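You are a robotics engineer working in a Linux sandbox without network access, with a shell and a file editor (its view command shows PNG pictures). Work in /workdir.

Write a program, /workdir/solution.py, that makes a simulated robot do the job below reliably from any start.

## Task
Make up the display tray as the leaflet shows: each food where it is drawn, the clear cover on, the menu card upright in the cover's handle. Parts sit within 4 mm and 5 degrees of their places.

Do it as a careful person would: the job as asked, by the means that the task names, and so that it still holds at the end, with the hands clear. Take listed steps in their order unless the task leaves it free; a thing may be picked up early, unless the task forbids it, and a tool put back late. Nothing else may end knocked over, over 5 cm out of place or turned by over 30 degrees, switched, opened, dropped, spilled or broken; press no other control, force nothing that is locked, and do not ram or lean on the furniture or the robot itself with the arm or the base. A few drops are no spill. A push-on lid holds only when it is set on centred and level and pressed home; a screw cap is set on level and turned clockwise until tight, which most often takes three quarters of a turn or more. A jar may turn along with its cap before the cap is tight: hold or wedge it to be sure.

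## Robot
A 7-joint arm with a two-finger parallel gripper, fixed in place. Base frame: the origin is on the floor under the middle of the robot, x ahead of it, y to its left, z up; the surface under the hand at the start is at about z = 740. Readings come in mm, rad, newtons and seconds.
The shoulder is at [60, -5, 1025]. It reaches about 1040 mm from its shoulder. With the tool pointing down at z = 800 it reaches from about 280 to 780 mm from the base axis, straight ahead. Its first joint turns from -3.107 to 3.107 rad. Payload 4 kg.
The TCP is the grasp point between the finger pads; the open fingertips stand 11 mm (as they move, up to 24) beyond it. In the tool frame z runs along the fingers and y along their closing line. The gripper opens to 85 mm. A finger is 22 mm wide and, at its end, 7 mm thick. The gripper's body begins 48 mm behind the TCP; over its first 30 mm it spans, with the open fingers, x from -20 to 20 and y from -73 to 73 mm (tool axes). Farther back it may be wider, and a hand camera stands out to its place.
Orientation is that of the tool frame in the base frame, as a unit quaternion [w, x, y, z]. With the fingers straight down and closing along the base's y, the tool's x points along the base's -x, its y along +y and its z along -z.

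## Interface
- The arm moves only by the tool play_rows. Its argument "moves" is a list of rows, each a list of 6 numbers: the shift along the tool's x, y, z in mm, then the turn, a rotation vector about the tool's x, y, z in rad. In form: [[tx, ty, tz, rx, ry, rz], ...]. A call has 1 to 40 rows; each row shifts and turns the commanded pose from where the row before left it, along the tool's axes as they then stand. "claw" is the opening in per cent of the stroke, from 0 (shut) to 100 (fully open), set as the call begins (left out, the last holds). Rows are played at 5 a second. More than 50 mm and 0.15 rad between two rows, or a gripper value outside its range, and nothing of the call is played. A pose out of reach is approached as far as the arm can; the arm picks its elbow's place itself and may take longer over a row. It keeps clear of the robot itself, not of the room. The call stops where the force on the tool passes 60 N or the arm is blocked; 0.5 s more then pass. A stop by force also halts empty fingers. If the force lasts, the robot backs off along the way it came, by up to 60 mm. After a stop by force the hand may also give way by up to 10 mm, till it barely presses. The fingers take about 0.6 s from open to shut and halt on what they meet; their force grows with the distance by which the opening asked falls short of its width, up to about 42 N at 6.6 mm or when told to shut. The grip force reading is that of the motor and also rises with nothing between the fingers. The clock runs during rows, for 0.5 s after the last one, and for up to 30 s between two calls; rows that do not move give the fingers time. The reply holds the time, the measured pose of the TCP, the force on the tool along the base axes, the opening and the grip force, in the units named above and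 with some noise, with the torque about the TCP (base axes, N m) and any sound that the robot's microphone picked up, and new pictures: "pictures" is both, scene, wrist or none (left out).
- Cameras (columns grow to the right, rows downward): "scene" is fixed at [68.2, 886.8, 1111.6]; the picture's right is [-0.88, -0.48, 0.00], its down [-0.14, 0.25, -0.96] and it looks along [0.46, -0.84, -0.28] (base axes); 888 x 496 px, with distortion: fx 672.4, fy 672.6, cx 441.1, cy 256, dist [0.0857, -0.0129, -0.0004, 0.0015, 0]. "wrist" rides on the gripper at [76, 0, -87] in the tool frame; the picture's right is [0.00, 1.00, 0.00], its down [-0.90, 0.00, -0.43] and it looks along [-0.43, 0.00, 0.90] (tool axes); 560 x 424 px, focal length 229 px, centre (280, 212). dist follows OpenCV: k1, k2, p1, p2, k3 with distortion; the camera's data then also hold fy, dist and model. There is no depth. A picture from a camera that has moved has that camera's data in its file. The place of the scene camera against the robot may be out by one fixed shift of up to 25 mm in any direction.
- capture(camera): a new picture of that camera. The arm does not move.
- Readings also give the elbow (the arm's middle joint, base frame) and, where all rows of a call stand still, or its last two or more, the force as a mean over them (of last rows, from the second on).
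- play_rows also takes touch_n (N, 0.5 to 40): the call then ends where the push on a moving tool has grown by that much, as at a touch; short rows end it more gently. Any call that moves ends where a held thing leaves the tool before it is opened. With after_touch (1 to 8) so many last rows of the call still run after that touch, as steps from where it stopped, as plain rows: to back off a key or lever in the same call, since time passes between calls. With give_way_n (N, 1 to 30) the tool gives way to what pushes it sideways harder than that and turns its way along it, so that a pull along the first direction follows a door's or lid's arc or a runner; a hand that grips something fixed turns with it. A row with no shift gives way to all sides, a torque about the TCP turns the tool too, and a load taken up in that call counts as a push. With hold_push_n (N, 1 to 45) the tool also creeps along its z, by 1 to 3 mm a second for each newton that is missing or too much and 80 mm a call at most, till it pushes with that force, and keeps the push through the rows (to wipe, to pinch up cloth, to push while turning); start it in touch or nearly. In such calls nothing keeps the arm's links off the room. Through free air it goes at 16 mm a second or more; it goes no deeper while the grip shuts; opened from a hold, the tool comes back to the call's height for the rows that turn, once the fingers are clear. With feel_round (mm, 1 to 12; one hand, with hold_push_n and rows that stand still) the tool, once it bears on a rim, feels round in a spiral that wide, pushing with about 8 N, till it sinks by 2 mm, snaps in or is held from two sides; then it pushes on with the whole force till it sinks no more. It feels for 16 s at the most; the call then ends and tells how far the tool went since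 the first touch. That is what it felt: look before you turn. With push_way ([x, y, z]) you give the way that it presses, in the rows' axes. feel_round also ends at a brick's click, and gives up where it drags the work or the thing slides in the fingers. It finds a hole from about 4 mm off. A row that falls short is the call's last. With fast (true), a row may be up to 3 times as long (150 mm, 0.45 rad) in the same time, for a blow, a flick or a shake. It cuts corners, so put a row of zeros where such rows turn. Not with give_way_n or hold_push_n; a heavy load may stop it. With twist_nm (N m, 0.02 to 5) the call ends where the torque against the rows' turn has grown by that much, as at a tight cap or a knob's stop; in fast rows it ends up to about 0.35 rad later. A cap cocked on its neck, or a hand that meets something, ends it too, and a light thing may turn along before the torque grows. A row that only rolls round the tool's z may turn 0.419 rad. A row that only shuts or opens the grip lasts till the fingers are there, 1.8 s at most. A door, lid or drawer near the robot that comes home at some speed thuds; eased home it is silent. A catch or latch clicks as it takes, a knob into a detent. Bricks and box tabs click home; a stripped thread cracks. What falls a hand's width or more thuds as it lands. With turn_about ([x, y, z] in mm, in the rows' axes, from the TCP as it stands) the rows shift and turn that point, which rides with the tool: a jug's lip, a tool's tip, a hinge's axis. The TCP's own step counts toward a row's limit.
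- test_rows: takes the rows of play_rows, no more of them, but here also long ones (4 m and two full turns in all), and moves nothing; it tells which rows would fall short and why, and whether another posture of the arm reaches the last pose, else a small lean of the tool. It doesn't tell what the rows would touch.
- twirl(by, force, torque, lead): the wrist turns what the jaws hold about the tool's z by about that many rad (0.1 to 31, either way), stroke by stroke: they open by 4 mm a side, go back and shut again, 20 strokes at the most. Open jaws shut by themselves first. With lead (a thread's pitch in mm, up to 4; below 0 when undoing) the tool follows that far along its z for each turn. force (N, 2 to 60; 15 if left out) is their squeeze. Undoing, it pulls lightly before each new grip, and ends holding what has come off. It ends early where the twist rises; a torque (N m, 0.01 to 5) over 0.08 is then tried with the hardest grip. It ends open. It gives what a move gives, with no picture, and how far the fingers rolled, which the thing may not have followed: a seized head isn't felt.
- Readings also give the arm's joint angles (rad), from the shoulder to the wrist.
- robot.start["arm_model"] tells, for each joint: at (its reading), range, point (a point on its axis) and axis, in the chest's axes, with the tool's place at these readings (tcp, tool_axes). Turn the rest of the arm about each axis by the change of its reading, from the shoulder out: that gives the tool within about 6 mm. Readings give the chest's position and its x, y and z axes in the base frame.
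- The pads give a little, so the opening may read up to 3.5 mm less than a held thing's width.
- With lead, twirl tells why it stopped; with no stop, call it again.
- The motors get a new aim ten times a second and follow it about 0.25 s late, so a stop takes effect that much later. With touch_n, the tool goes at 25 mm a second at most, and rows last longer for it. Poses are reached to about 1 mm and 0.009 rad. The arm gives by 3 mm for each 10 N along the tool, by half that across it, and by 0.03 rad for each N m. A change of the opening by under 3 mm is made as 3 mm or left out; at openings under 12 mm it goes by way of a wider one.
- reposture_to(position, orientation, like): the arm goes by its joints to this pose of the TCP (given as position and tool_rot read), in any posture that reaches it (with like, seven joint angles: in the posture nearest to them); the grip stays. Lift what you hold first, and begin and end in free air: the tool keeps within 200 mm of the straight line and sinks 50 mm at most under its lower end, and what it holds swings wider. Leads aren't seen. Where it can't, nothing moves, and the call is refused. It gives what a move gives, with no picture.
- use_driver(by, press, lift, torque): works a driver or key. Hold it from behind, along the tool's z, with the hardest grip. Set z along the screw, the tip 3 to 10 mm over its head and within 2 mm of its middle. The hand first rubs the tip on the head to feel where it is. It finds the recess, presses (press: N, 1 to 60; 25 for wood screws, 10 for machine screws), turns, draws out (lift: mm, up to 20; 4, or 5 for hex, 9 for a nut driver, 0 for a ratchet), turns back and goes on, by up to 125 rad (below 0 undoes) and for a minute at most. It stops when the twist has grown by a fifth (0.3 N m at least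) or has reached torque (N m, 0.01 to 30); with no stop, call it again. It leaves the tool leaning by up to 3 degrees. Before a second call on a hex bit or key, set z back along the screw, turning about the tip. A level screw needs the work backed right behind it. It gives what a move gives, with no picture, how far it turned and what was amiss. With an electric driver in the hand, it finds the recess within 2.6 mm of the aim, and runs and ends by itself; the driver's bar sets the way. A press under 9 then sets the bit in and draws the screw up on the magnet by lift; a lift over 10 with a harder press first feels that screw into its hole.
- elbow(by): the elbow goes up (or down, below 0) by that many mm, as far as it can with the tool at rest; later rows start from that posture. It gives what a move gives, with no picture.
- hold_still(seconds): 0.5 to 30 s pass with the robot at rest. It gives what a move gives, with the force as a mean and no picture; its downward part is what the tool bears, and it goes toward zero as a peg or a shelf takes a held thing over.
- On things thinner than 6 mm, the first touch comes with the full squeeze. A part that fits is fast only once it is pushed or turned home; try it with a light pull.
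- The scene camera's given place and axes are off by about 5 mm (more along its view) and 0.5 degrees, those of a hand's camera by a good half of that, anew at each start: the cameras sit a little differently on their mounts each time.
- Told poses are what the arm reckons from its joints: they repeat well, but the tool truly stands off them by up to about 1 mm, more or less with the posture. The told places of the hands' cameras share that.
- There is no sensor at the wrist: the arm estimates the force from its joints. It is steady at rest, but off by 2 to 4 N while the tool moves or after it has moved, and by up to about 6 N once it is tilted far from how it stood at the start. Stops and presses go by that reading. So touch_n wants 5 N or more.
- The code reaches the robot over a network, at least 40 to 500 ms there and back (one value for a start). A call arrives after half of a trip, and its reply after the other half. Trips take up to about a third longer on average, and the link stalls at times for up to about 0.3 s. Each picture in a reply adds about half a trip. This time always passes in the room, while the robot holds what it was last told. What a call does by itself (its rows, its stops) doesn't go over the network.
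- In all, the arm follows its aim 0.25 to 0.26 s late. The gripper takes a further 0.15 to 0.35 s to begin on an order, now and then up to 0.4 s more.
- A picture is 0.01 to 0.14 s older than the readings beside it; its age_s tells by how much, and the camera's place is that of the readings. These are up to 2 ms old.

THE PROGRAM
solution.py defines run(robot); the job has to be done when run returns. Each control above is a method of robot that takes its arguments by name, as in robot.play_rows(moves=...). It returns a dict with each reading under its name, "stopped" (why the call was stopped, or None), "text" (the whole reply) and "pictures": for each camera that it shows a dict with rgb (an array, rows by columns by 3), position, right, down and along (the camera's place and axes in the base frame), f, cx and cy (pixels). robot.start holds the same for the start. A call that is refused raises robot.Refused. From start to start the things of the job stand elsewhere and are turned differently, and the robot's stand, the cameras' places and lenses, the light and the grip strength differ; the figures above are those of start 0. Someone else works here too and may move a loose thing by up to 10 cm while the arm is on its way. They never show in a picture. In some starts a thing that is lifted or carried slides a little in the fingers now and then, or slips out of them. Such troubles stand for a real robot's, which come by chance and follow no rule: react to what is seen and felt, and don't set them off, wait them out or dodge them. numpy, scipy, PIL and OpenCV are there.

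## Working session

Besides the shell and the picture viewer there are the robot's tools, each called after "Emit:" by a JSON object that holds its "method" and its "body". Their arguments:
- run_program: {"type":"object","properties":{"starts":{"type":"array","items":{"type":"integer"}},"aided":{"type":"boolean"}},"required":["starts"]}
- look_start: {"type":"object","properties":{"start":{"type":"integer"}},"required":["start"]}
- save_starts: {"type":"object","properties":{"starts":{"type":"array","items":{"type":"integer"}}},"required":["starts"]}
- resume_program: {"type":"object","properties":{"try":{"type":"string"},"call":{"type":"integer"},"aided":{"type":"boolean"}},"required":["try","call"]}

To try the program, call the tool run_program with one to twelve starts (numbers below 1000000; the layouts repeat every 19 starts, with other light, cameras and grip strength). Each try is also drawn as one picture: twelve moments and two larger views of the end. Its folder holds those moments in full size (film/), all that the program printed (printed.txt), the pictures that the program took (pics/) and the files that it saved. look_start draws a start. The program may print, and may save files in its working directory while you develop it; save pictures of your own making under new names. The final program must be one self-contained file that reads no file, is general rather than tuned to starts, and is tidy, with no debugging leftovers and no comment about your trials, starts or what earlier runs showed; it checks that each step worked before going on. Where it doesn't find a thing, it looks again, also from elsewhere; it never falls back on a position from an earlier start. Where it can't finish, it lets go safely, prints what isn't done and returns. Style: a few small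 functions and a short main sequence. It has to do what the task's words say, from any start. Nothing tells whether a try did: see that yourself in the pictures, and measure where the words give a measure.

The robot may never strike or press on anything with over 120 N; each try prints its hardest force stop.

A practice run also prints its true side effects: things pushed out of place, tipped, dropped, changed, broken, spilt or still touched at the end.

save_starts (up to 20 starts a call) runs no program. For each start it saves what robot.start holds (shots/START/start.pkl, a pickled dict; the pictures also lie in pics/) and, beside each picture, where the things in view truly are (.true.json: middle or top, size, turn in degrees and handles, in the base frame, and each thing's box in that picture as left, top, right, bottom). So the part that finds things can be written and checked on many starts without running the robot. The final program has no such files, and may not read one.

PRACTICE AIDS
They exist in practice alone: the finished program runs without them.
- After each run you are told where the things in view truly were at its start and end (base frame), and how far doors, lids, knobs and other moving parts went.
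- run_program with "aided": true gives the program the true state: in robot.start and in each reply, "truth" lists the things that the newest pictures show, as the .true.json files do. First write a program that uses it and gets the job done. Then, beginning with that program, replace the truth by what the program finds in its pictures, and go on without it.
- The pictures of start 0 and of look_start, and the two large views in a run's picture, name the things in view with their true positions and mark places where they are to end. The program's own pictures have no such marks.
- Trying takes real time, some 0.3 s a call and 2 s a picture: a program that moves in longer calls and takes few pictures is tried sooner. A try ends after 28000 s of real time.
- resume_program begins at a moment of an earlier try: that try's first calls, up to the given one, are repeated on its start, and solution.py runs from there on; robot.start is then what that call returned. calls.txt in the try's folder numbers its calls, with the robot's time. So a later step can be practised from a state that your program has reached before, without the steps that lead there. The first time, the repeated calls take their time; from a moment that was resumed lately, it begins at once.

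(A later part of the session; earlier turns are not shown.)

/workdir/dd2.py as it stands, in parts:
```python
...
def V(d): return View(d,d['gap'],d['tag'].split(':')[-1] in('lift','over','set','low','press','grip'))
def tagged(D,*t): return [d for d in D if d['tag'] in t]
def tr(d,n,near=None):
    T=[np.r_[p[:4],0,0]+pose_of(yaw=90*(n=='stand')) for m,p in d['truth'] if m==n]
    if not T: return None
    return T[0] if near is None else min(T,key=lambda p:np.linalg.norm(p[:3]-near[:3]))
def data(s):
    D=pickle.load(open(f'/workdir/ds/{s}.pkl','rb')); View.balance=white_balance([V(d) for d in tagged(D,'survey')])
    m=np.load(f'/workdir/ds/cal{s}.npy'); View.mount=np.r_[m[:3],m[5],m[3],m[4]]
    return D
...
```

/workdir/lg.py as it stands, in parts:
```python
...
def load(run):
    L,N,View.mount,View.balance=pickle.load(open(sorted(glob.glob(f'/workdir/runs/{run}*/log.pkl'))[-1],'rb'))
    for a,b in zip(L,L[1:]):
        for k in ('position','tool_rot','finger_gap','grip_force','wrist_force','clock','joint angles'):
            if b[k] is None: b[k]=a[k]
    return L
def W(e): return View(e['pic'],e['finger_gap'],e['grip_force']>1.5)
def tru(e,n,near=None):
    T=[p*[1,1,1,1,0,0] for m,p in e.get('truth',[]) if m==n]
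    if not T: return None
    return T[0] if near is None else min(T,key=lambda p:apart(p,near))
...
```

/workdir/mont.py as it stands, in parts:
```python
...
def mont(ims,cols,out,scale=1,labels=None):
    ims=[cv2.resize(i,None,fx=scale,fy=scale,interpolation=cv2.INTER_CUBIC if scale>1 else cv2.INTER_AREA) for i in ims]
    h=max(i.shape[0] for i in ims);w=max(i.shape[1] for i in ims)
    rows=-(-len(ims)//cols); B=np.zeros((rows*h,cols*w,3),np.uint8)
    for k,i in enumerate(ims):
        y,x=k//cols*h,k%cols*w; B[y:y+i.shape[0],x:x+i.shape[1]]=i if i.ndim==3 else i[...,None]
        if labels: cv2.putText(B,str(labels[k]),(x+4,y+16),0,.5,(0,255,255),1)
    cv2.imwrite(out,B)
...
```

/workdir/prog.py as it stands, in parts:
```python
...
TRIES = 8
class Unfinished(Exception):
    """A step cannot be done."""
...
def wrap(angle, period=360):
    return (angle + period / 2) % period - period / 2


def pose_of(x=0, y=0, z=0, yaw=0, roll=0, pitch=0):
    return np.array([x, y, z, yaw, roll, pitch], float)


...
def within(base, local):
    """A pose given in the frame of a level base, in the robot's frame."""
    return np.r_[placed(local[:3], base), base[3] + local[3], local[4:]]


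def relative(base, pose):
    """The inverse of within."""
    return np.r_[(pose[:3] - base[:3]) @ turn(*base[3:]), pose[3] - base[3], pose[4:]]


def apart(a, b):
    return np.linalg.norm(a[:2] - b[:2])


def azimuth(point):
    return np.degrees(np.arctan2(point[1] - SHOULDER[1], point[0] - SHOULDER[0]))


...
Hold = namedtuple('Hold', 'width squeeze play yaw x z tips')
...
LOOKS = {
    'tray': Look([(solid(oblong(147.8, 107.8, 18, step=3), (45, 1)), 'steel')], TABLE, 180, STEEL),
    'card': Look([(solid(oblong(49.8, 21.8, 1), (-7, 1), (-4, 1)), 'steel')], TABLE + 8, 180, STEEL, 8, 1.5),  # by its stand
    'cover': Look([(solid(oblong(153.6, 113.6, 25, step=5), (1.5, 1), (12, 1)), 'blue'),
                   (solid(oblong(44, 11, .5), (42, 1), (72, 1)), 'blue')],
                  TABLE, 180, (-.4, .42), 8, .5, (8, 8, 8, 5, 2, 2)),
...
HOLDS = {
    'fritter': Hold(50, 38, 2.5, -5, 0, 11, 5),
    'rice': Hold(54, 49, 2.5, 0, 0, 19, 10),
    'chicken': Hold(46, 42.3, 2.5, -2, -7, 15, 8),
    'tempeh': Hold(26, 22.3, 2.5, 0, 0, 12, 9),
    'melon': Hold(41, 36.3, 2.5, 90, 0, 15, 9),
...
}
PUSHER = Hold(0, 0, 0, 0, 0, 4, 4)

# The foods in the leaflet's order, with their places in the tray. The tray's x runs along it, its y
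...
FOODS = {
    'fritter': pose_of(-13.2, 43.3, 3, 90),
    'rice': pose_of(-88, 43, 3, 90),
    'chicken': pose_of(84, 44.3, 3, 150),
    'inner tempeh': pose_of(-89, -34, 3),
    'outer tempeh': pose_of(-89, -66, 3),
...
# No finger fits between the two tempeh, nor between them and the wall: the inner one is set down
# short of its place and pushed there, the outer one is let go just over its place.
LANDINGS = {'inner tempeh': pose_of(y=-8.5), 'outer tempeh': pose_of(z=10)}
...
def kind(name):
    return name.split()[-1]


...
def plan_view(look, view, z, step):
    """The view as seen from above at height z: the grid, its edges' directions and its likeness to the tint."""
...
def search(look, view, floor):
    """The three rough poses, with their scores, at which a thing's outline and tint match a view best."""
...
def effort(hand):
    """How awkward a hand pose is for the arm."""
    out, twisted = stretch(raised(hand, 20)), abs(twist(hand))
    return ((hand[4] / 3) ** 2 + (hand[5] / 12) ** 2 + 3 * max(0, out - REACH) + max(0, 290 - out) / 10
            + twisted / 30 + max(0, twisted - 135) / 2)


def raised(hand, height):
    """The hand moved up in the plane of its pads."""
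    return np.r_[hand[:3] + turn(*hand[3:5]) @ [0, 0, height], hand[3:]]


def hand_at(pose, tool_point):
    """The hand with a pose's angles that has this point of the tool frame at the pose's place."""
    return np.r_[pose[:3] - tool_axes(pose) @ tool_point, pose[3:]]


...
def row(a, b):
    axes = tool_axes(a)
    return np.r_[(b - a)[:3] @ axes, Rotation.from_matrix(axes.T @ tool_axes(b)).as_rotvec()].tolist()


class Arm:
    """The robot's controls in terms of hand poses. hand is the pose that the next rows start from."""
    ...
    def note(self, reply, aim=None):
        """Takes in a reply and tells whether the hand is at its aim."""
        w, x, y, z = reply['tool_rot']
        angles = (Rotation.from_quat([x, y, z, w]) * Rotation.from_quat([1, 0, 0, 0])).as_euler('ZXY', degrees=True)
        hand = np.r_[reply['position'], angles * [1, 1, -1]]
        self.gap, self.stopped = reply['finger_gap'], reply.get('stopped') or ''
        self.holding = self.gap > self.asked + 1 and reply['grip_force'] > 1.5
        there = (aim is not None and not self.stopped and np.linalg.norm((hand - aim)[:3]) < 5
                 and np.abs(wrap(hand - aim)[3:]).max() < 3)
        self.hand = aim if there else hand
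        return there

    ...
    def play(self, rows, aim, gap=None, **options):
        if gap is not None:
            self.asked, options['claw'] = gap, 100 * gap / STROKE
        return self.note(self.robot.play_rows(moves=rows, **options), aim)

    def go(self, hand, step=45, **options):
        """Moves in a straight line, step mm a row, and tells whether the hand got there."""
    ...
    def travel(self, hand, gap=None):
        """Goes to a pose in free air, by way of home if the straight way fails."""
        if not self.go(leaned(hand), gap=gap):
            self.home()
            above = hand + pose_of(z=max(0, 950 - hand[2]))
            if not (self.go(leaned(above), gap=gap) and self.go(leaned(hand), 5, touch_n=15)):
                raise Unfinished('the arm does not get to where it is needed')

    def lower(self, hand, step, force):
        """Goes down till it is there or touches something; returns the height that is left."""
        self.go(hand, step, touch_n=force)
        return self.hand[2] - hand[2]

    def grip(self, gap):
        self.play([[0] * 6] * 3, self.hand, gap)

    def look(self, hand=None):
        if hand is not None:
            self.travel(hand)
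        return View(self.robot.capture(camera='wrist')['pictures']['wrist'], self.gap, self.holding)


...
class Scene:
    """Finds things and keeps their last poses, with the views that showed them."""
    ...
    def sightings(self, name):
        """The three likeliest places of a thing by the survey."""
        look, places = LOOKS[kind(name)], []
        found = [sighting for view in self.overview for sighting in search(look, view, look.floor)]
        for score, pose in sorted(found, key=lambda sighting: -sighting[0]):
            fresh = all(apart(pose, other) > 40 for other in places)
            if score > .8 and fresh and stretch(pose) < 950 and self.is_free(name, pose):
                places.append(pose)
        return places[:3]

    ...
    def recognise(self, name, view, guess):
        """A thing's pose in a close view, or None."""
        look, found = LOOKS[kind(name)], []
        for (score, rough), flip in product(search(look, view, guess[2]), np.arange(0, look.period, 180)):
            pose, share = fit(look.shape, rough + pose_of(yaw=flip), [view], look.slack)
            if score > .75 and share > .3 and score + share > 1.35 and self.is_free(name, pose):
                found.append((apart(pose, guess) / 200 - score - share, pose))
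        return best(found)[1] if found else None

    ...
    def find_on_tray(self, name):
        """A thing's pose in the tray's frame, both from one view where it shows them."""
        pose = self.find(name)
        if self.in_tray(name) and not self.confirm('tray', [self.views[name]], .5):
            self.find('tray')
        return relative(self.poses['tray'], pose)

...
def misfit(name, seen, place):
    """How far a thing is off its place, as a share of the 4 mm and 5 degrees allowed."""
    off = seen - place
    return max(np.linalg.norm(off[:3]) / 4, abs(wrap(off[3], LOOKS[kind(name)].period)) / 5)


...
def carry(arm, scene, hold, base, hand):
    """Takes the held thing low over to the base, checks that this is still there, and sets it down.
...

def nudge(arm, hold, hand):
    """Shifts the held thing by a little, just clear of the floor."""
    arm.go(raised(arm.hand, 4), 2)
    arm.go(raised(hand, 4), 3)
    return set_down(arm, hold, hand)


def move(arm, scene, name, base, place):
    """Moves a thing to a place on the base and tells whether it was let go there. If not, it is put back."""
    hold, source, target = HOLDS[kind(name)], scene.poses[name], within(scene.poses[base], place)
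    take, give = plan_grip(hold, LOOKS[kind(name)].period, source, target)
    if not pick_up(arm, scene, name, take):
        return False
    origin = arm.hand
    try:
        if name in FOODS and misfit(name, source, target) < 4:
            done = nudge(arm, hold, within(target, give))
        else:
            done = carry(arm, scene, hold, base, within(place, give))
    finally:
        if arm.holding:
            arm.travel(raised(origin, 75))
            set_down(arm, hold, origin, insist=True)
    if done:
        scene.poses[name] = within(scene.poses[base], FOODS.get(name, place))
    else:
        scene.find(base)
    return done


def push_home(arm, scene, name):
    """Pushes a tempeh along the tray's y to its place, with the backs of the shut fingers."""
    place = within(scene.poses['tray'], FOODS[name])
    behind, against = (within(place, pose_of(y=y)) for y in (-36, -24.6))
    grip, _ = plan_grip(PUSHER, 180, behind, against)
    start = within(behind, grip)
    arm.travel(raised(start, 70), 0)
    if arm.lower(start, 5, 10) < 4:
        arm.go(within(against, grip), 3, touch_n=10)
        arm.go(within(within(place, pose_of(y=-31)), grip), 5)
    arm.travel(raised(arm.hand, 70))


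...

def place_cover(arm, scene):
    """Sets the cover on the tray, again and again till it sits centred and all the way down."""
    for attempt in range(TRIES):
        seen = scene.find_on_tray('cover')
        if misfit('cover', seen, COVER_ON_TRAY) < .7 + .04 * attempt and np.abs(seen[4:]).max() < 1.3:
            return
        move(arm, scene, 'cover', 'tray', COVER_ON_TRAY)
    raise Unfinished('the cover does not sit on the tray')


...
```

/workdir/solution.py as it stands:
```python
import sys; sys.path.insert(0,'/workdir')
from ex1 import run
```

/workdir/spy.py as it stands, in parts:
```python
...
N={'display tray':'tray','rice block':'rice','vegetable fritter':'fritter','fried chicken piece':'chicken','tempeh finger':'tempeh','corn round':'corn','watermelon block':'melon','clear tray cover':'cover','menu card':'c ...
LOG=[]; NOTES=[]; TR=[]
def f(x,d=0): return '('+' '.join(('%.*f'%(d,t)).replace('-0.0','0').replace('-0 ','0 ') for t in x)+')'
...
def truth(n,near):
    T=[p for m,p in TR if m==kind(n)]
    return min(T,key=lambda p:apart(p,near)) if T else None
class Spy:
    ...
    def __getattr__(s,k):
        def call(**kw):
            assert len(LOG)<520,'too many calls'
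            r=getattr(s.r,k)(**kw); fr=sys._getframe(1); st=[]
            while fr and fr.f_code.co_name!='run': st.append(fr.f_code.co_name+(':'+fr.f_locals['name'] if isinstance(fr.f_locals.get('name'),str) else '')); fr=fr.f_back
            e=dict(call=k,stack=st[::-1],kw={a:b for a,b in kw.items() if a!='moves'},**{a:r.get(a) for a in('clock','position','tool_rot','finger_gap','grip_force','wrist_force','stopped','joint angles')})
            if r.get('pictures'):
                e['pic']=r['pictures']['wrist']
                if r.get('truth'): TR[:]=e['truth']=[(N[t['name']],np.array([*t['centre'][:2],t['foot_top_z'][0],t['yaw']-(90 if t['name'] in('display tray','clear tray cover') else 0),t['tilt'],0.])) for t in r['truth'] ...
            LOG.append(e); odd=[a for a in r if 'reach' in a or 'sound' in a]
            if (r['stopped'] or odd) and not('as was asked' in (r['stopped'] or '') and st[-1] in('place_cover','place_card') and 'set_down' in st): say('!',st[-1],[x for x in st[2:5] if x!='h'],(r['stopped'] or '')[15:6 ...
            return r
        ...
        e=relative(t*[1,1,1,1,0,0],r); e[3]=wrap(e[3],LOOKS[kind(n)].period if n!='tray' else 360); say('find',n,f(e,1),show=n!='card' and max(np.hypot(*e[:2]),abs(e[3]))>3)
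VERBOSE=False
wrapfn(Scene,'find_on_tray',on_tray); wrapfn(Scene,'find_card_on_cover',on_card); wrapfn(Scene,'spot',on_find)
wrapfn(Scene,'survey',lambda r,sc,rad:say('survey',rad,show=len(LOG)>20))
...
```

Emit:
{"method": "resume_program", "body": {"try": "023_start21", "call": 168, "aided": true}}

```text
start 21: the program ran to its end; ended at 399 s after 51 calls; force stops 0; side effects: none; picture: runs/024_start21/film.png
truly, at the start (base frame, mm): display tray middle [379.0, -482.0, 763.0], turned 90.0 degrees; rice block middle [741.0, -214.0, 763.0], turned -43.0 degrees; vegetable fritter middle [688.0, -276.0, 755.0], turned -113.0 degrees; fried chicken piece middle [630.0, -332.0, 759.0], turned -36.0 degrees; tempeh finger middle [678.0, -128.0, 753.0], turned -45.0 degrees; tempeh finger middle [643.0, -169.0, 753.0], turned -40.0 degrees; corn round middle [598.0, -215.0, 761.0], turned -133.0 degrees; watermelon block middle [551.0, -269.0, 757.0], turned -137.0 degrees; clear tray cover middle [95.0, -750.0, 776.0], turned -131.0 degrees; menu card middle [722.0, -385.0, 778.0], turned -145.0 degrees; portion pan middle [650.0, -235.0, 746.0], turned -133.0 degrees
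truly, at the end (base frame, mm): display tray middle [380.0, -486.0, 763.0], turned 91.0 degrees; rice block middle [292.0, -444.0, 762.0], turned -89.0 degrees; vegetable fritter middle [367.0, -445.0, 754.0], turned 90.0 degrees; fried chicken piece middle [462.0, -442.0, 758.0], turned 150.0 degrees; tempeh finger middle [287.0, -554.0, 753.0], turned -4.0 degrees; tempeh finger middle [292.0, -514.0, 753.0], turned 1.0 degrees; corn round middle [598.0, -215.0, 761.0], turned -133.0 degrees; watermelon block middle [551.0, -269.0, 757.0], turned -137.0 degrees; clear tray cover middle [95.0, -750.0, 776.0], turned -131.0 degrees; menu card middle [722.0, -385.0, 778.0], turned -145.0 degrees; leaflet middle [574.0, -747.0, 873.0], turned -135.0 degrees
tray (381 -482 740 0) ['(-93.0 -65.0 3.0 -1.0 0.0)', '(-89.0 -34.0 3.0 -1.0 0.0)']
lean (0 17 98)
3 ! main ['lower', 'main'] 10: the force on the tool changed by as much  [] (288 -544 784) 31.3
(-10, 31, 10, -1, 4) left 7.0 [-1.4, -0.2, 1.8] (22.1, 0.2, False) tray (381 -482 740 0) ['(-93.0 -68.0 3.0 -2.0 0.0)', '(-88.0 -29.0 3.0 -2.0 0.0)']
lean (0 12 99)
(-7, 31, 11, -1, -3) left 0.0 [-1.1, 2.3, 4.0] (22.8, 2.0, False) tray (380 -485 740 0) ['(-95.0 -66.0 3.0 -2.0 0.0)', '(-88.0 -28.0 3.0 -2.0 0.0)']
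lean (1 24 97)
(-14, 32, 10, -1, 3) left 0.0 [-2.2, 0.9, 3.2] (23.5, 3.4, True) tray (380 -485 740 0) ['(-92.0 -68.0 3.0 -3.0 0.0)', '(-88.0 -28.0 3.0 -2.0 0.0)']
lean (1 17 98)
(-10, 32, 9, 0, -3) left 0.0 [-2.0, 1.6, 5.4] (23.5, 4.9, True) tray (380 -486 740 1) ['(-96.2 -65.3 3.0 -5.0 0.0)', '(-88.5 -25.5 3.0 -1.0 0.0)']
lean (2 17 98)
(-10, 30, 12, -1, 3) left 0.0 [-2.0, 3.1, 2.2] (23.5, 3.7, True) tray (380 -486 740 1) ['(-94.2 -66.4 3.0 -5.0 0.0)', '(-88.5 -26.5 3.0 0.0 0.0)']
```

```bash
cd /workdir && cat > ex1.py <<'E'
import sys; sys.path.insert(0,'/workdir')
import spy
from spy import *
def main(robot):
    arm=Arm(robot); sc=Scene(arm); hold=HOLDS['tempeh']
    def state():
        T=truth('tray',arm.hand); T=T*[1,1,1,1,0,0]; ts=sorted([(relative(T,p*[1,1,1,1,0,0]),p) for m,p in TR if m=='tempeh'],key=lambda a:a[0][1]); return T,ts
    arm.look(); v=arm.hand; T,ts=state(); print('tray',f(T[:4]),[f(np.r_[r[:3],wrap(r[3],180),p[4]],1) for r,p in ts])
    for k,F,d in ((0,2.5,(4,0,0,0)),(1,2.5,(0,4,0,0)),(1,4,(0,-4,0,0)),(0,4,(-3,-3,0,5)),(0,1.5,(3,3,0,-5))):
        o=ts[k][0].copy(); o[3]=wrap(o[3],180); src=within(T,o); g=pose_of(z=19+23.9,yaw=90)
        hand=within(src,g)
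        arm.travel(raised(hand,50),24); arm.go(raised(hand,4),8); log=[]
        for dz in np.arange(2.5,-4,-.6):
            a=raised(hand,dz); arm.play([row(arm.hand,a),[0]*6,[0]*6],a); log.append((LOG[-1]['position'][2],LOG[-1]['wrist_force'][2]))
            if log[-1][1]-log[0][1]>F: break
        arm.go(raised(within(within(T,o+pose_of(*d)),g),dz),2); e=LOG[-1]['wrist_force']; arm.go(raised(arm.hand,40),8)
        arm.look(v); T,ts=state(); print(k,F,d,'z0 %.1f'%hand[2],log,e,'\n   tray',f(T[:4]),[f(np.r_[r[:3],wrap(r[3],180),p[4]],1) for r,p in ts])
def run(robot): spy.run(robot,main)
E
```

```text
(no output)
```

Emit:
{"method": "resume_program", "body": {"try": "023_start21", "call": 168, "aided": true}}

```text
start 21: the program ran to its end; ended at 450 s after 74 calls; force stops 0; side effects: none; picture: runs/025_start21/film.png
truly, at the start (base frame, mm): display tray middle [379.0, -482.0, 763.0], turned 90.0 degrees; rice block middle [741.0, -214.0, 763.0], turned -43.0 degrees; vegetable fritter middle [688.0, -276.0, 755.0], turned -113.0 degrees; fried chicken piece middle [630.0, -332.0, 759.0], turned -36.0 degrees; tempeh finger middle [678.0, -128.0, 753.0], turned -45.0 degrees; tempeh finger middle [643.0, -169.0, 753.0], turned -40.0 degrees; corn round middle [598.0, -215.0, 761.0], turned -133.0 degrees; watermelon block middle [551.0, -269.0, 757.0], turned -137.0 degrees; clear tray cover middle [95.0, -750.0, 776.0], turned -131.0 degrees; menu card middle [722.0, -385.0, 778.0], turned -145.0 degrees; portion pan middle [650.0, -235.0, 746.0], turned -133.0 degrees
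truly, at the end (base frame, mm): display tray middle [381.0, -482.0, 763.0], turned 90.0 degrees; rice block middle [294.0, -438.0, 762.0], turned -90.0 degrees; vegetable fritter middle [369.0, -440.0, 754.0], turned 89.0 degrees; fried chicken piece middle [464.0, -439.0, 758.0], turned 149.0 degrees; tempeh finger middle [291.0, -546.0, 753.0], turned 0.0 degrees; tempeh finger middle [292.0, -515.0, 753.0], turned -1.0 degrees; corn round middle [598.0, -215.0, 761.0], turned -133.0 degrees; watermelon block middle [551.0, -269.0, 757.0], turned -137.0 degrees; clear tray cover middle [95.0, -750.0, 776.0], turned -131.0 degrees; menu card middle [722.0, -385.0, 778.0], turned -145.0 degrees; leaflet middle [574.0, -747.0, 873.0], turned -135.0 degrees
tray (381 -482 740 0) ['(-93.0 -65.0 3.0 -1.0 0.0)', '(-89.0 -34.0 3.0 -1.0 0.0)']
0 2.5 (4, 0, 0, 0) z0 785.9 [(787.7, -0.5), (787.8, -0.7), (786.8, -0.7), (786.1, -0.9), (786.1, -0.7), (785.8, 0.6), (785.7, 1.4), (785.6, 2.5)] [-3.7, -2.0, 2.5] 
   tray (381 -482 740 0) ['(-91.0 -65.0 3.0 -1.0 0.0)', '(-89.0 -34.0 3.0 -1.0 0.0)']
1 2.5 (0, 4, 0, 0) z0 785.9 [(789.1, 0.2), (788.0, -0.3), (788.1, 0.0), (787.0, -0.6), (786.2, -0.6), (786.3, -0.5), (785.9, 1.2), (785.7, 2.6), (785.6, 4.0)] [-1.6, -0.5, 3.5] 
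   tray (381 -482 740 0) ['(-91.0 -65.0 3.0 -1.0 0.0)', '(-89.0 -29.0 3.0 -1.0 0.0)']
1 4 (0, -4, 0, 0) z0 785.9 [(789.4, 0.5), (788.1, 0.0), (788.2, -0.1), (787.1, -0.1), (786.0, -0.1), (786.1, -0.4), (785.6, 1.3), (785.5, 1.9), (785.5, 2.3), (785.5, 3.8), (785.5, 4.0)] [-1.7, 2.2, 3.8] 
   tray (381 -482 740 0) ['(-90.0 -65.0 3.0 -1.0 0.0)', '(-89.0 -33.0 3.0 -1.0 0.0)']
0 4 (-3, -3, 0, 5) z0 785.9 [(788.0, 1.5), (787.1, 1.2), (787.2, 1.3), (786.1, 0.5), (786.1, 0.7), (785.7, 2.0), (785.6, 3.2), (785.4, 4.5), (785.4, 4.3), (785.2, 6.1)] [0.4, 3.9, 6.6] 
   tray (381 -482 740 0) ['(-93.0 -66.0 3.0 4.0 0.0)', '(-89.0 -33.0 3.0 -1.0 0.0)']
0 1.5 (3, 3, 0, -5) z0 785.9 [(787.5, 1.2), (786.7, 1.3), (786.8, 1.2), (785.9, 2.0), (785.7, 3.2)] [-1.7, -0.1, 2.8] 
   tray (381 -482 740 0) ['(-90.0 -64.0 3.0 0.0 0.0)', '(-89.0 -33.0 3.0 -1.0 0.0)']
```

```bash
cd /workdir && cat > ex1.py <<'E'
import sys; sys.path.insert(0,'/workdir')
import spy
from spy import *
def main(robot):
    arm=Arm(robot); sc=Scene(arm); rng=np.random.default_rng(1)
    v=pose_of(605,-174,946,-10); arm.look(v)
    def state(n):
        T=truth('tray',arm.hand)*[1,1,1,1,0,0]; p=truth(n,within(T,FOODS[n])); r=relative(T,p*[1,1,1,1,0,0]); e=r-FOODS[n]; e[3]=wrap(e[3],LOOKS[kind(n)].period if n!='corn' else 360); return T,r,e,p[4]
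    for n in FOODS:
      if n=='inner tempeh': continue
      for pitch,d in ((0,(3,-3,0,6)),(12,(-3,3,0,-6))):
        T,r,e,_=state(n); top=LOOKS[kind(n)].shape[0][0][-1].mean(0); src=within(T,r)
        yaw=wrap(azimuth(src)-src[3]+45,360)//90*90
        g=hand_at(pose_of(*top,yaw,0,pitch),(-6*(pitch>0),0,24.5)); hand=within(src,g)
        arm.travel(raised(hand,50),8); arm.go(raised(hand,5),8); log=[]
        for dz in np.arange(3,-6,-.7):
            a=raised(hand,dz); arm.play([row(arm.hand,a),[0]*6,[0]*6],a); log.append(LOG[-1]['wrist_force'][2])
            if log[-1]-log[0]>2.2: break
        arm.go(raised(within(within(T,r+pose_of(*d)),g),dz),2); F=LOG[-1]['wrist_force']; arm.go(raised(arm.hand,50),8)
        arm.look(v); T2,r2,e2,tilt=state(n); print(n,pitch,'yaw',yaw,'dz %.1f'%dz,f(np.array(log[-3:])-log[0],1),'asked',d,'got',f(e2-e,1),'tilt',tilt,'tray',f((T2-T)[:4]))
def run(robot): spy.run(robot,main)
E
```

```text
(no output)
```

Emit:
{"method": "resume_program", "body": {"try": "023_start33", "call": 183, "aided": true}}

```text
start 33: the program ran to its end; ended at 580 s after 173 calls; force stops 0; side effects: none; picture: runs/026_start33/film.png
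truly, at the start (base frame, mm): display tray middle [596.0, -171.0, 763.0], turned -12.0 degrees; rice block middle [621.0, 228.0, 763.0], turned -4.0 degrees; vegetable fritter middle [619.0, 147.0, 755.0], turned -74.0 degrees; fried chicken piece middle [610.0, 66.0, 759.0], turned 3.0 degrees; tempeh finger middle [518.0, 255.0, 753.0], turned -6.0 degrees; tempeh finger middle [517.0, 201.0, 753.0], turned -1.0 degrees; corn round middle [511.0, 137.0, 761.0], turned -94.0 degrees; watermelon block middle [508.0, 65.0, 757.0], turned -98.0 degrees; clear tray cover middle [541.0, -599.0, 776.0], turned -44.0 degrees; menu card middle [811.0, 71.0, 778.0], turned -108.0 degrees; portion pan middle [564.0, 154.0, 746.0], turned -94.0 degrees
truly, at the end (base frame, mm): display tray middle [596.0, -172.0, 763.0], turned -12.0 degrees; rice block middle [655.0, -95.0, 762.0], turned -10.0 degrees; vegetable fritter middle [642.0, -170.0, 754.0], turned -11.0 degrees; fried chicken piece middle [621.0, -264.0, 758.0], turned 50.0 degrees; tempeh finger middle [583.0, -79.0, 753.0], turned 77.0 degrees; tempeh finger middle [550.0, -72.0, 753.0], turned 79.0 degrees; corn round middle [544.0, -161.0, 760.0], turned -115.0 degrees; watermelon block middle [528.0, -249.0, 756.0], turned 79.0 degrees; clear tray cover middle [541.0, -599.0, 776.0], turned -44.0 degrees; menu card middle [811.0, 71.0, 778.0], turned -108.0 degrees; leaflet middle [885.0, -229.0, 873.0], turned -88.0 degrees; card stand middle [812.0, 71.0, 751.0], turned -18.0 degrees; portion pan middle [564.0, 153.0, 746.0], turned -94.0 degrees
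fritter 0 yaw 0.0 dz -4.7 (1.3 1.8 2.8) asked (3, -3, 0, 6) got (3.6 -2.3 0.0 5.0 0.0 0.0) tilt 0.0 tray (0 0 0 0)
fritter 12 yaw 0.0 dz -4.0 (0.2 1.2 2.6) asked (-3, 3, 0, -6) got (-2.8 3.5 0.0 -4.0 0.0 0.0) tilt 0.0 tray (0 0 0 0)
rice 0 yaw 0.0 dz -1.9 (0.5 1.5 2.5) asked (3, -3, 0, 6) got (2.4 -1.5 0.0 4.0 0.0 0.0) tilt 0.0 tray (0 0 0 0)
rice 12 yaw 0.0 dz -1.2 (2.0 2.2 2.9) asked (-3, 3, 0, -6) got (-2.2 0.6 0.0 -2.0 0.0 0.0) tilt 0.0 tray (0 0 0 0)
chicken 0 yaw -90.0 dz -3.3 (0.8 1.3 2.6) asked (3, -3, 0, 6) got (3.6 -2.3 0.0 5.0 0.0 0.0) tilt 0.0 tray (0 0 0 0)
chicken 12 yaw -90.0 dz -1.2 (0.7 2.1 2.9) asked (-3, 3, 0, -6) got (-2.4 1.5 0.0 -3.0 0.0 0.0) tilt 0.0 tray (0 0 0 0)
outer tempeh 0 yaw -90.0 dz -1.9 (0.2 1.7 2.8) asked (3, -3, 0, 6) got (1.6 -2.7 0.0 5.0 0.0 0.0) tilt 0.0 tray (0 0 0 0)
outer tempeh 12 yaw -90.0 dz -1.9 (-0.5 0.7 2.6) asked (-3, 3, 0, -6) got (-2.6 2.5 0.0 -4.0 0.0 0.0) tilt 0.0 tray (0 0 0 0)
melon 0 yaw -90.0 dz -1.9 (0.0 1.4 2.8) asked (3, -3, 0, 6) got (1.6 -2.7 0.0 3.0 0.0 0.0) tilt 0.0 tray (0 0 0 0)
melon 12 yaw -90.0 dz -1.2 (1.8 2.1 3.7) asked (-3, 3, 0, -6) got (-1.4 1.7 0.0 -1.0 0.0 0.0) tilt 0.0 tray (0 0 0 0)
corn 0 yaw 90.0 dz -1.9 (0.7 2.2 4.1) asked (3, -3, 0, 6) got (2.4 -1.5 0.0 4.0 0.0 0.0) tilt 0.0 tray (0 0 0 0)
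corn 12 yaw 90.0 dz 0.2 (0.9 0.9 2.6) asked (-3, 3, 0, -6) got (-1.2 0.8 0.0 -3.0 0.0 0.0) tilt 0.0 tray (0 0 0 0)
```

```bash
cd /workdir && python - <<'E'
s=open('prog.py').read()
a=s.index("def nudge("); b=s.index("def move(")
s=s[:a]+s[b:]
s=s.replace("""        if name in FOODS and misfit(name, source, target) < 4:
            done = nudge(arm, hold, within(target, give))
        else:
            done = carry(arm, scene, hold, base, within(place, give))
""","""        done = carry(arm, scene, hold, base, within(place, give))
""")
s=s.replace("scene.poses[name] = within(scene.poses[base], FOODS.get(name, place))","scene.poses[name] = within(scene.poses[base], place * [1, 1, 0, 1, 1, 1] + pose_of(z=FOODS.get(name, place)[2]))") if False else s
a=s.index("def push_home("); b=s.index("def place_cover(")
s=s[:a]+'''def slide(arm, scene, name):
    """Lays the fingertips lightly on a food's top and slides it to its place."""
    source, target = scene.poses[name], within(scene.poses['tray'], FOODS[name])
    target[3] = source[3] + wrap(target[3] - source[3], LOOKS[kind(name)].period)
    top = LOOKS[kind(name)].shape[0][0][-1].mean(0)
    touches = [hand_at(pose_of(*top, yaw, 0, pitch), (-6 if pitch else 0, 0, 24.5))
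               for yaw, pitch in product(range(0, 360, 90), range(0, 25, 3))]
    touch = min(touches, key=lambda touch: effort(within(source, touch)))
    arm.travel(raised(within(source, touch), 60), 8)
    if arm.lower(raised(within(source, touch), 5), 5, 6) < 2 and arm.feel_down(11, 2.6):
        arm.go(np.r_[within(target, touch)[:2], arm.hand[2], within(target, touch)[3:]], 2)
        scene.poses[name] = target
    arm.go(raised(arm.hand, 60), 15)


def place_food(arm, scene, name, leeway):
    """Brings a food to its place and corrects it till it is well within what is allowed."""
    place = FOODS[name]
    for attempt in range(TRIES):
        seen = scene.find_on_tray(name)
        off = misfit(name, seen, place)
        if off < min(leeway + .06 * attempt, .95):
            return
        if off < 5:
            slide(arm, scene, name)
        else:
            move(arm, scene, name, 'tray', place + LANDINGS.get(name, 0))
    raise Unfinished(f'the {name} does not come to its place')


'''+s[b:]
s=s.replace("PUSHER = Hold(0, 0, 0, 0, 0, 4, 4)\n","")
s=s.replace("short of its place and pushed there","short of its place and slid there")
s=s.replace("""    def grip(self, gap):""",'''    def feel_down(self, depth, force):
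        """Sinks in small steps, reading the force at rest, and tells whether it came to press that hard."""
        pushes = []
        for _ in np.arange(0, depth, .7):
            aim = raised(self.hand, -.7)
            self.play([row(self.hand, aim), [0] * 6, [0] * 6], aim)
            pushes.append(self.push)
            if pushes[-1] - pushes[min(1, len(pushes) - 1)] > force:
                return True
        return False

    def grip(self, gap):''')
s=s.replace("self.gap, self.stopped = reply['finger_gap'], reply.get('stopped') or ''","self.gap, self.push, self.stopped = reply['finger_gap'], reply['wrist_force'][2], reply.get('stopped') or ''")
open('prog.py','w').write(s)
s=open('spy.py').read()
s=s.replace("            if r.get('pictures'):","            e['poses']={k:v.copy() for k,v in SC[0].poses.items()} if SC else {}; e['from']=SC[0].arm.hand.copy() if SC else None\n            if r.get('pictures'):")
s=s.replace("LOG=[]; NOTES=[]; TR=[]","LOG=[]; NOTES=[]; TR=[]; SC=[]")
s=s.replace("VERBOSE=False","VERBOSE=False\nwrapfn(Scene,'__init__',lambda r,sc,arm:SC.append(sc))")
s=s.replace("len(LOG)<520","len(LOG)<700")
open('spy.py','w').write(s)
E
cat > t5.py <<'E'
from lg import *
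from collections import Counter
for band,W_ in ((99,.5),(10,.5),(10,1)):
    k=LOOKS['tray']._replace(band=band,contrast=W_); A=[];B=[];F=[]
    for s in range(0,19,2):
        D=data(s); T=tr(tagged(D,'tray')[0],'tray'); f=[c for d in tagged(D,'survey') for c in search(k,V(d),740)]
        A.append(max(sc for sc,p in f if apart(p,T)<25)); F.append(max(sc for sc,p in f if apart(p,T)>40))
    L=load('023_start33')
    for i in (184,190,192,198,206,214): 
        if 'pic' in L[i-1]: B.append(search(k,W(L[i-1]),740)[0][0])
    print(band,W_,np.array(A),'\n false',np.array(F),'filled',np.array(B),flush=True)
E
python t5.py; echo "import sys; sys.path.insert(0,'/workdir')
from spy import run" > solution.py
```

```text
99 0.5 [1.3  1.41 1.03 1.59 0.99 1.44 1.3  1.5  1.59 1.49] 
 false [0.76 0.77 0.73 0.78 0.68 0.72 0.77 0.66 0.85 0.76] filled [0.73 1.02 0.93 0.72 1.16 0.71]
10 0.5 [0.99 1.23 0.91 1.48 0.86 1.27 1.05 1.35 1.44 1.35] 
 false [0.75 0.74 0.73 0.78 0.64 0.68 0.8  0.65 0.75 0.78] filled [0.74 1.11 1.03 0.74 1.31 0.72]
10 1 [0.99 1.23 0.91 1.41 0.86 1.26 1.05 1.32 1.43 1.35] 
 false [0.71 0.7  0.71 0.73 0.62 0.67 0.76 0.6  0.73 0.74] filled [0.72 1.07 1.03 0.72 1.28 0.7 ]
```

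```bash
cd /workdir && cat > t6.py <<'E'
from lg import *
L=load('023_start33'); k=LOOKS['tray']; ims=[]
for i in (184,192):
    v=W(L[i-1]); g,fl=plan_view(k,v,785,5.07); c=slice(130,270)
    ims+= [np.uint8(np.hypot(fl[c,c,0],fl[c,c,1]).clip(0,1)*255),np.uint8(fl[c,c,2].clip(0,1)*255)]
    print(search(k,v,740)[0],tru(L[i-1],'tray'))
mont(ims,4,'v/a.png',2.5)
E
python t6.py
```

```text
(0.7253270745277405, array([ 595.1 , -173.19,  740.  ,   79.17,    0.  ,    0.  ])) [ 596. -172.  740. -102.    0.    0.]
(0.9257897138595581, array([ 596.39, -171.39,  740.  ,   79.17,    0.  ,    0.  ])) [ 596. -172.  740. -102.    0.    0.]
```

View /workdir/v/a.png

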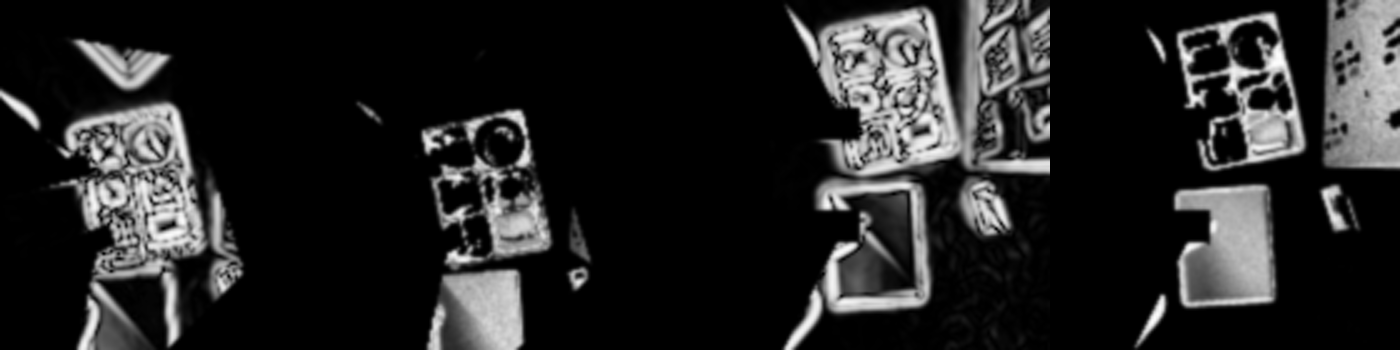

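```bash
cd /workdir && sed -i 's/if score > .75 and share > .3 and score + share > 1.35/if share > .3 and score + share > 1.35/; s/if score > .8 and fresh/if score > .7 and fresh/' prog.py && cat > judge.py <<'E'
# judges runs from their logs' last truths or from the printed end state
import sys,re,glob,numpy as np
from prog import *
E
ls runs/023_start19/; cat runs/023_start19/printed.txt | head
```

```text
calls.txt
film
film.png
log.pkl
notes.txt
pics
printed.txt
solution.py
95 ! place_food:inner tempeh ['lower', 'set_down', 'carry'] 9: the force on the tool changed by as much a [] (476 81 779) 23.9
227 card (0.0 0.1 0.2) true (0.0 0.0 0.0 0.0)
The tray is made up.
```

Emit:
{"method": "run_program", "body": {"starts": [21,33,20,22,25,36], "aided": true}}

```text
start 21: the program ran to its end; ended at 508 s after 287 calls; force stops 0; side effects: none; picture: runs/027_start21/film.png
truly, at the start (base frame, mm): display tray middle [379.0, -482.0, 763.0], turned 90.0 degrees; rice block middle [741.0, -214.0, 763.0], turned -43.0 degrees; vegetable fritter middle [688.0, -276.0, 755.0], turned -113.0 degrees; fried chicken piece middle [630.0, -332.0, 759.0], turned -36.0 degrees; tempeh finger middle [678.0, -128.0, 753.0], turned -45.0 degrees; tempeh finger middle [643.0, -169.0, 753.0], turned -40.0 degrees; corn round middle [598.0, -215.0, 761.0], turned -133.0 degrees; watermelon block middle [551.0, -269.0, 757.0], turned -137.0 degrees; clear tray cover middle [95.0, -750.0, 776.0], turned -131.0 degrees; menu card middle [722.0, -385.0, 778.0], turned -145.0 degrees; portion pan middle [650.0, -235.0, 746.0], turned -133.0 degrees
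truly, at the end (base frame, mm): display tray middle [381.0, -482.0, 763.0], turned 90.0 degrees; rice block middle [294.0, -438.0, 762.0], turned -90.0 degrees; vegetable fritter middle [369.0, -440.0, 754.0], turned 89.0 degrees; fried chicken piece middle [465.0, -439.0, 758.0], turned 151.0 degrees; tempeh finger middle [290.0, -547.0, 753.0], turned -1.0 degrees; tempeh finger middle [291.0, -516.0, 753.0], turned 0.0 degrees; corn round middle [380.0, -534.0, 760.0], turned -143.0 degrees; watermelon block middle [468.0, -532.0, 756.0], turned 179.0 degrees; clear tray cover middle [382.0, -484.0, 813.0], turned -91.0 degrees; menu card middle [383.0, -485.0, 865.0], turned 179.0 degrees; portion pan middle [650.0, -235.0, 746.0], turned -133.0 degrees
63 rice (-1.4 2.8 -0.4) true (0.0 3.0 0.0 0.0)
158 outer tempeh (-5.5 0.0 -0.7) true (-6.0 1.0 -1.0 0.0)
214 corn (-3.4 1.2 0.1) true (-3.0 2.0 -1.6 0.0)
286 card (0.1 -0.5 0.2) true (-1.0 1.0 0.0 0.0)
The tray is made up.

start 33: the program ran to its end; ended at 582 s after 300 calls; force stops 0; side effects: none; picture: runs/027_start33/film.png
truly, at the start (base frame, mm): display tray middle [596.0, -171.0, 763.0], turned -12.0 degrees; rice block middle [621.0, 228.0, 763.0], turned -4.0 degrees; vegetable fritter middle [619.0, 147.0, 755.0], turned -74.0 degrees; fried chicken piece middle [610.0, 66.0, 759.0], turned 3.0 degrees; tempeh finger middle [518.0, 255.0, 753.0], turned -6.0 degrees; tempeh finger middle [517.0, 201.0, 753.0], turned -1.0 degrees; corn round middle [511.0, 137.0, 761.0], turned -94.0 degrees; watermelon block middle [508.0, 65.0, 757.0], turned -98.0 degrees; clear tray cover middle [541.0, -599.0, 776.0], turned -44.0 degrees; menu card middle [811.0, 71.0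, 778.0], turned -108.0 degrees; portion pan middle [564.0, 154.0, 746.0], turned -94.0 degrees
truly, at the end (base frame, mm): display tray middle [597.0, -171.0, 763.0], turned -12.0 degrees; rice block middle [656.0, -96.0, 762.0], turned -12.0 degrees; vegetable fritter middle [642.0, -168.0, 754.0], turned -13.0 degrees; fried chicken piece middle [622.0, -264.0, 758.0], turned 49.0 degrees; tempeh finger middle [581.0, -78.0, 753.0], turned 77.0 degrees; tempeh finger middle [552.0, -72.0, 753.0], turned 78.0 degrees; corn round middle [547.0, -161.0, 760.0], turned -116.0 degrees; watermelon block middle [529.0, -248.0, 756.0], turned 78.0 degrees; clear tray cover middle [599.0, -172.0, 813.0], turned -12.0 degrees; menu card middle [598.0, -172.0, 865.0], turned -102.0 degrees; leaflet middle [885.0, -229.0, 873.0], turned -88.0 degrees; card stand middle [815.0, 70.0, 751.0], turned -18.0 degrees; portion pan middle [564.0, 153.0, 746.0], turned -94.0 degrees
95 ! place_food:inner tempeh ['lower', 'set_down', 'carry'] 9: the force on the tool changed by as much a [] (575 -77 777) 25.2
155 melon (-0.8 3.2 -0.6) true (-1.1 3.2 0.0 0.0)
211 ! place_cover ['travel', 'pick_up:cover', 'move:cover']  [('out of reach', 'row 6 (row 6: joint 4 at its end (1 is a')] (528 -573 927) 48.5
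213 home
222 move failed cover 49.9
223 ! place_cover ['travel', 'look', 'look_over:cover']  [('out of reach', 'row 5 (row 5: joint 4 at its end (1 is a')] (532 -585 885) 49.9
225 home
229 ! place_cover ['travel', 'pick_up:cover', 'move:cover']  [('out of reach', 'row 5 (row 5: joint 4 at its end (1 is a')] (529 -575 929) 49.9
231 home
240 move failed cover 49.7
241 ! place_cover ['travel', 'look', 'look_over:cover']  [('out of reach', 'row 5 (row 5: joint 4 at its end (1 is a')] (530 -583 887) 49.7
243 home
288 card (-0.3 3.0 -0.3) true (-0.4 2.0 0.0 5.0)
299 card (-0.2 -2.4 0.1) true (0.2 -1.0 0.0 2.0)
The tray is made up.

start 20: the program ran to its end; ended at 512 s after 305 calls; force stops 0; side effects: none; picture: runs/027_start20/film.png
truly, at the start (base frame, mm): display tray middle [555.0, -120.0, 763.0], turned -92.0 degrees; rice block middle [565.0, 280.0, 763.0], turned 22.0 degrees; vegetable fritter middle [599.0, 206.0, 755.0], turned -48.0 degrees; fried chicken piece middle [626.0, 129.0, 759.0], turned 29.0 degrees; tempeh finger middle [461.0, 259.0, 753.0], turned 20.0 degrees; tempeh finger middle [484.0, 210.0, 753.0], turned 25.0 degrees; corn round middle [506.0, 150.0, 761.0], turned -68.0 degrees; watermelon block middle [536.0, 84.0, 757.0], turned -72.0 degrees; clear tray cover middle [624.0, -451.0, 776.0], turned -114.0 degrees; menu card middle [764.0, 63.0, 778.0], turned -58.0 degrees; portion pan middle [547.0, 188.0, 746.0], turned -68.0 degrees
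truly, at the end (base frame, mm): display tray middle [555.0, -122.0, 763.0], turned -92.0 degrees; rice block middle [642.0, -168.0, 762.0], turned 88.0 degrees; vegetable fritter middle [568.0, -165.0, 754.0], turned -92.0 degrees; fried chicken piece middle [470.0, -163.0, 758.0], turned -30.0 degrees; tempeh finger middle [645.0, -90.0, 753.0], turned -2.0 degrees; tempeh finger middle [646.0, -59.0, 753.0], turned -1.0 degrees; corn round middle [554.0, -71.0, 760.0], turned -65.0 degrees; watermelon block middle [468.0, -70.0, 756.0], turned -2.0 degrees; clear tray cover middle [558.0, -122.0, 813.0], turned -92.0 degrees; menu card middle [559.0, -123.0, 865.0], turned -2.0 degrees; portion pan middle [547.0, 188.0, 746.0], turned -68.0 degrees; card stand middle [765.0, 64.0, 751.0], turned 32.0 degrees
60 rice (-1.7 3.1 1.0) true (-0.6 1.9 1.0 0.0)
81 unconfirmed chicken
81 move failed chicken 60.9
101 chicken (0.2 -3.6 -1.5) true (-0.4 -2.4 1.0 0.0)
175 outer tempeh (3.3 -0.1 -1.1) true (3.3 0 0.0 0.0)
195 unconfirmed melon
195 move failed melon 54.9
269 cover (-2.9 0.1 -0.1 -0.1 0.5 0) true (-3.0 -0.1 0.0 0.0)
293 card (-1.4 3.1 0.2) true (-1.0 1.0 0.0 4.0)
304 card (-1.3 2.3 0.1) true (-1.0 1.0 0.0 2.0)
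The tray is made up.

start 22: the program ran to its end; ended at 194 s after 83 calls; force stops 0; side effects: show fritter broken; picture: runs/027_start22/film.png
truly, at the start (base frame, mm): display tray middle [595.0, -70.0, 763.0], turned -95.0 degrees; rice block middle [571.0, 429.0, 763.0], turned 1.0 degrees; vegetable fritter middle [576.0, 347.0, 755.0], turned -69.0 degrees; fried chicken piece middle [574.0, 266.0, 759.0], turned 8.0 degrees; tempeh finger middle [467.0, 446.0, 753.0], turned -1.0 degrees; tempeh finger middle [470.0, 393.0, 753.0], turned 4.0 degrees; corn round middle [469.0, 328.0, 761.0], turned -89.0 degrees; watermelon block middle [473.0, 257.0, 757.0], turned -93.0 degrees; clear tray cover middle [640.0, -391.0, 776.0], turned 98.0 degrees; menu card middle [783.0, 185.0, 778.0], turned -88.0 degrees
truly, at the end (base frame, mm): display tray middle [595.0, -70.0, 763.0], turned -95.0 degrees; rice block middle [571.0, 429.0, 763.0], turned 1.0 degrees; vegetable fritter middle [578.0, 348.0, 755.0], turned -70.0 degrees; fried chicken piece middle [574.0, 266.0, 759.0], turned 8.0 degrees; tempeh finger middle [467.0, 446.0, 753.0], turned -1.0 degrees; tempeh finger middle [470.0, 393.0, 753.0], turned 4.0 degrees; corn round middle [469.0, 328.0, 761.0], turned -89.0 degrees; watermelon block middle [473.0, 257.0, 757.0], turned -93.0 degrees; clear tray cover middle [640.0, -391.0, 776.0], turned 98.0 degrees; menu card middle [783.0, 185.0, 778.0], turned -88.0 degrees; portion pan middle [521.0, 350.0, 746.0], turned -89.0 degrees; card stand middle [784.0, 185.0, 751.0], turned 2.0 degrees
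30 move failed fritter 63.9
34 no fritter at (565 265)
46 survey 480
50 no fritter at (565 263)
52 no fritter at (569 272)
58 no fritter at (565 264)
70 survey 390
74 no fritter at (564 262)
76 no fritter at (569 271)
82 no fritter at (564 265)
Not done: the fritter is not to be seen.

start 25: the program ran to its end; ended at 489 s after 275 calls; force stops 0; side effects: none; picture: runs/027_start25/film.png
truly, at the start (base frame, mm): display tray middle [655.0, 158.0, 763.0], turned -94.0 degrees; rice block middle [591.0, 548.0, 763.0], turned 16.0 degrees; vegetable fritter middle [617.0, 471.0, 755.0], turned -54.0 degrees; fried chicken piece middle [635.0, 392.0, 759.0], turned 23.0 degrees; tempeh finger middle [485.0, 539.0, 753.0], turned 14.0 degrees; tempeh finger middle [502.0, 487.0, 753.0], turned 19.0 degrees; corn round middle [518.0, 425.0, 761.0], turned -74.0 degrees; watermelon block middle [540.0, 357.0, 757.0], turned -78.0 degrees; clear tray cover middle [682.0, -291.0, 776.0], turned -73.0 degrees; menu card middle [759.0, 345.0, 778.0], turned -98.0 degrees; portion pan middle [563.0, 459.0, 746.0], turned -74.0 degrees; card stand middle [760.0, 345.0, 751.0], turned -8.0 degrees
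truly, at the end (base frame, mm): display tray middle [656.0, 158.0, 763.0], turned -94.0 degrees; rice block middle [742.0, 107.0, 762.0], turned 86.0 degrees; vegetable fritter middle [668.0, 115.0, 754.0], turned -95.0 degrees; fried chicken piece middle [570.0, 120.0, 758.0], turned -33.0 degrees; tempeh finger middle [749.0, 217.0, 753.0], turned -4.0 degrees; tempeh finger middle [746.0, 186.0, 753.0], turned -5.0 degrees; corn round middle [659.0, 207.0, 760.0], turned -94.0 degrees; watermelon block middle [572.0, 213.0, 756.0], turned -4.0 degrees; clear tray cover middle [658.0, 160.0, 813.0], turned -94.0 degrees; menu card middle [657.0, 161.0, 865.0], turned 176.0 degrees; card stand middle [764.0, 344.0, 751.0], turned -7.0 degrees; portion pan middle [563.0, 459.0, 746.0], turned -74.0 degrees; leaflet middle [929.0, 90.0, 873.0], turned -90.0 degrees
62 rice (-1.8 2.0 -0.2) true (-2.3 1.8 0.0 0.0)
97 chicken (0.9 -3.5 0.4) true (0.3 -2.3 1.0 0.0)
184 melon (-2.8 3.0 -0.1) true (-2.5 3.9 0.0 0.0)
250 cover (-2.3 -1.1 0.4 -0.2 0.1 0.3) true (-1.9 -1.1 0.0 0.0)
274 card (0.5 -2.0 0.5) true (1.1 -0.9 0.0 2.0)
The tray is made up.

start 36: the program ran to its end; ended at 740 s after 364 calls; force stops 0; side effects: none; picture: runs/027_start36/film.png
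truly, at the start (base frame, mm): display tray middle [709.0, -117.0, 763.0], turned -12.0 degrees; rice block middle [709.0, 298.0, 763.0], turned -16.0 degrees; vegetable fritter middle [690.0, 218.0, 755.0], turned -86.0 degrees; fried chicken piece middle [664.0, 141.0, 759.0], turned -9.0 degrees; tempeh finger middle [615.0, 346.0, 753.0], turned -18.0 degrees; tempeh finger middle [602.0, 293.0, 753.0], turned -13.0 degrees; corn round middle [582.0, 232.0, 761.0], turned -106.0 degrees; watermelon block middle [564.0, 162.0, 757.0], turned -110.0 degrees; clear tray cover middle [575.0, -507.0, 776.0], turned 54.0 degrees; menu card middle [872.0, 202.0, 778.0], turned -88.0 degrees
truly, at the end (base frame, mm): display tray middle [710.0, -119.0, 763.0], turned -13.0 degrees; rice block middle [770.0, -44.0, 762.0], turned -13.0 degrees; vegetable fritter middle [754.0, -117.0, 754.0], turned -13.0 degrees; fried chicken piece middle [734.0, -210.0, 758.0], turned 46.0 degrees; tempeh finger middle [665.0, -19.0, 753.0], turned 77.0 degrees; tempeh finger middle [696.0, -25.0, 753.0], turned 77.0 degrees; corn round middle [659.0, -109.0, 760.0], turned -119.0 degrees; watermelon block middle [643.0, -195.0, 756.0], turned -101.0 degrees; clear tray cover middle [711.0, -122.0, 813.0], turned -13.0 degrees; menu card middle [712.0, -121.0, 865.0], turned -103.0 degrees; leaflet middle [995.0, -193.0, 873.0], turned -88.0 degrees
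80 chicken (5.1 -0.3 -3.2) true (3.4 -0.5 -3.0 0.0)
151 outer tempeh (2.7 1.5 0.1) true (3.0 3.0 0.0 0.0)
171 unconfirmed melon
171 move failed melon 55.7
175 unconfirmed melon
175 move failed melon 55.7
195 find melon (0.4 -8.6 0.0 179.2 0.0 0.0)
195 melon (-0.6 11.6 179.3) true (-0.6 5.7 0.0 0.0)
206 ! place_food:melon ['lower', 'set_down', 'carry'] 9: the force on the tool changed by as much a [] (642 -195 783) 38.4
211 find melon (4.3 -4.7 0.0 -84.5 0.0 0.0)
211 melon (5.3 1.3 95.5) true (0.9 8.1 -180.0 34.0)
214 ! place_food:melon ['lower', 'pick_up:melon', 'move:melon'] 7: the force on the tool changed by as much a [] (643 -200 800) 46.7
215 move failed melon 46.7
217 find melon (-0.4 -0.9 0.0 179.4 0.0 0.0)
217 melon (1.1 4.2 3.3) true (1.2 7.2 -176.0 0.0)
231 find melon (-0.9 -0.8 0.0 179.2 0.0 0.0)
251 corn (-0.1 -1.6 -5.0) true (0.8 -1.2 -5.1 0.0)
266 corn (-0.1 -0.8 -3.1) true (1.7 -0.9 -4.1 0.0)
279 corn (0.4 -0.9 -3.4) true (1.7 -0.9 -3.1 0.0)
291 find melon (-1.1 -0.9 0.0 179.2 0.0 0.0)
293 corn (0.0 -0.9 -2.9) true (1.7 -0.9 -3.1 0.0)
313 cover (2.6 1.3 0.2 -0.2 0.1 0.0) true (2.7 1.6 0.0 0.0)
316 ! place_card ['travel', 'pick_up:card', 'move:card']  [('out of reach', 'row 3 (row 3: joint 4 at its end (1 is a')] (797 231 840) 34.6
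318 home
341 card (-1.2 -4.5 -0.1) true (-1.5 -2.4 0.0 5.0)
352 card (-1.1 -4.5 0) true (-1.5 -2.4 0.0 5.0)
363 card (-1.0 0.7 0.6) true (-1.2 0.7 0.0 1.0)
The tray is made up.
```

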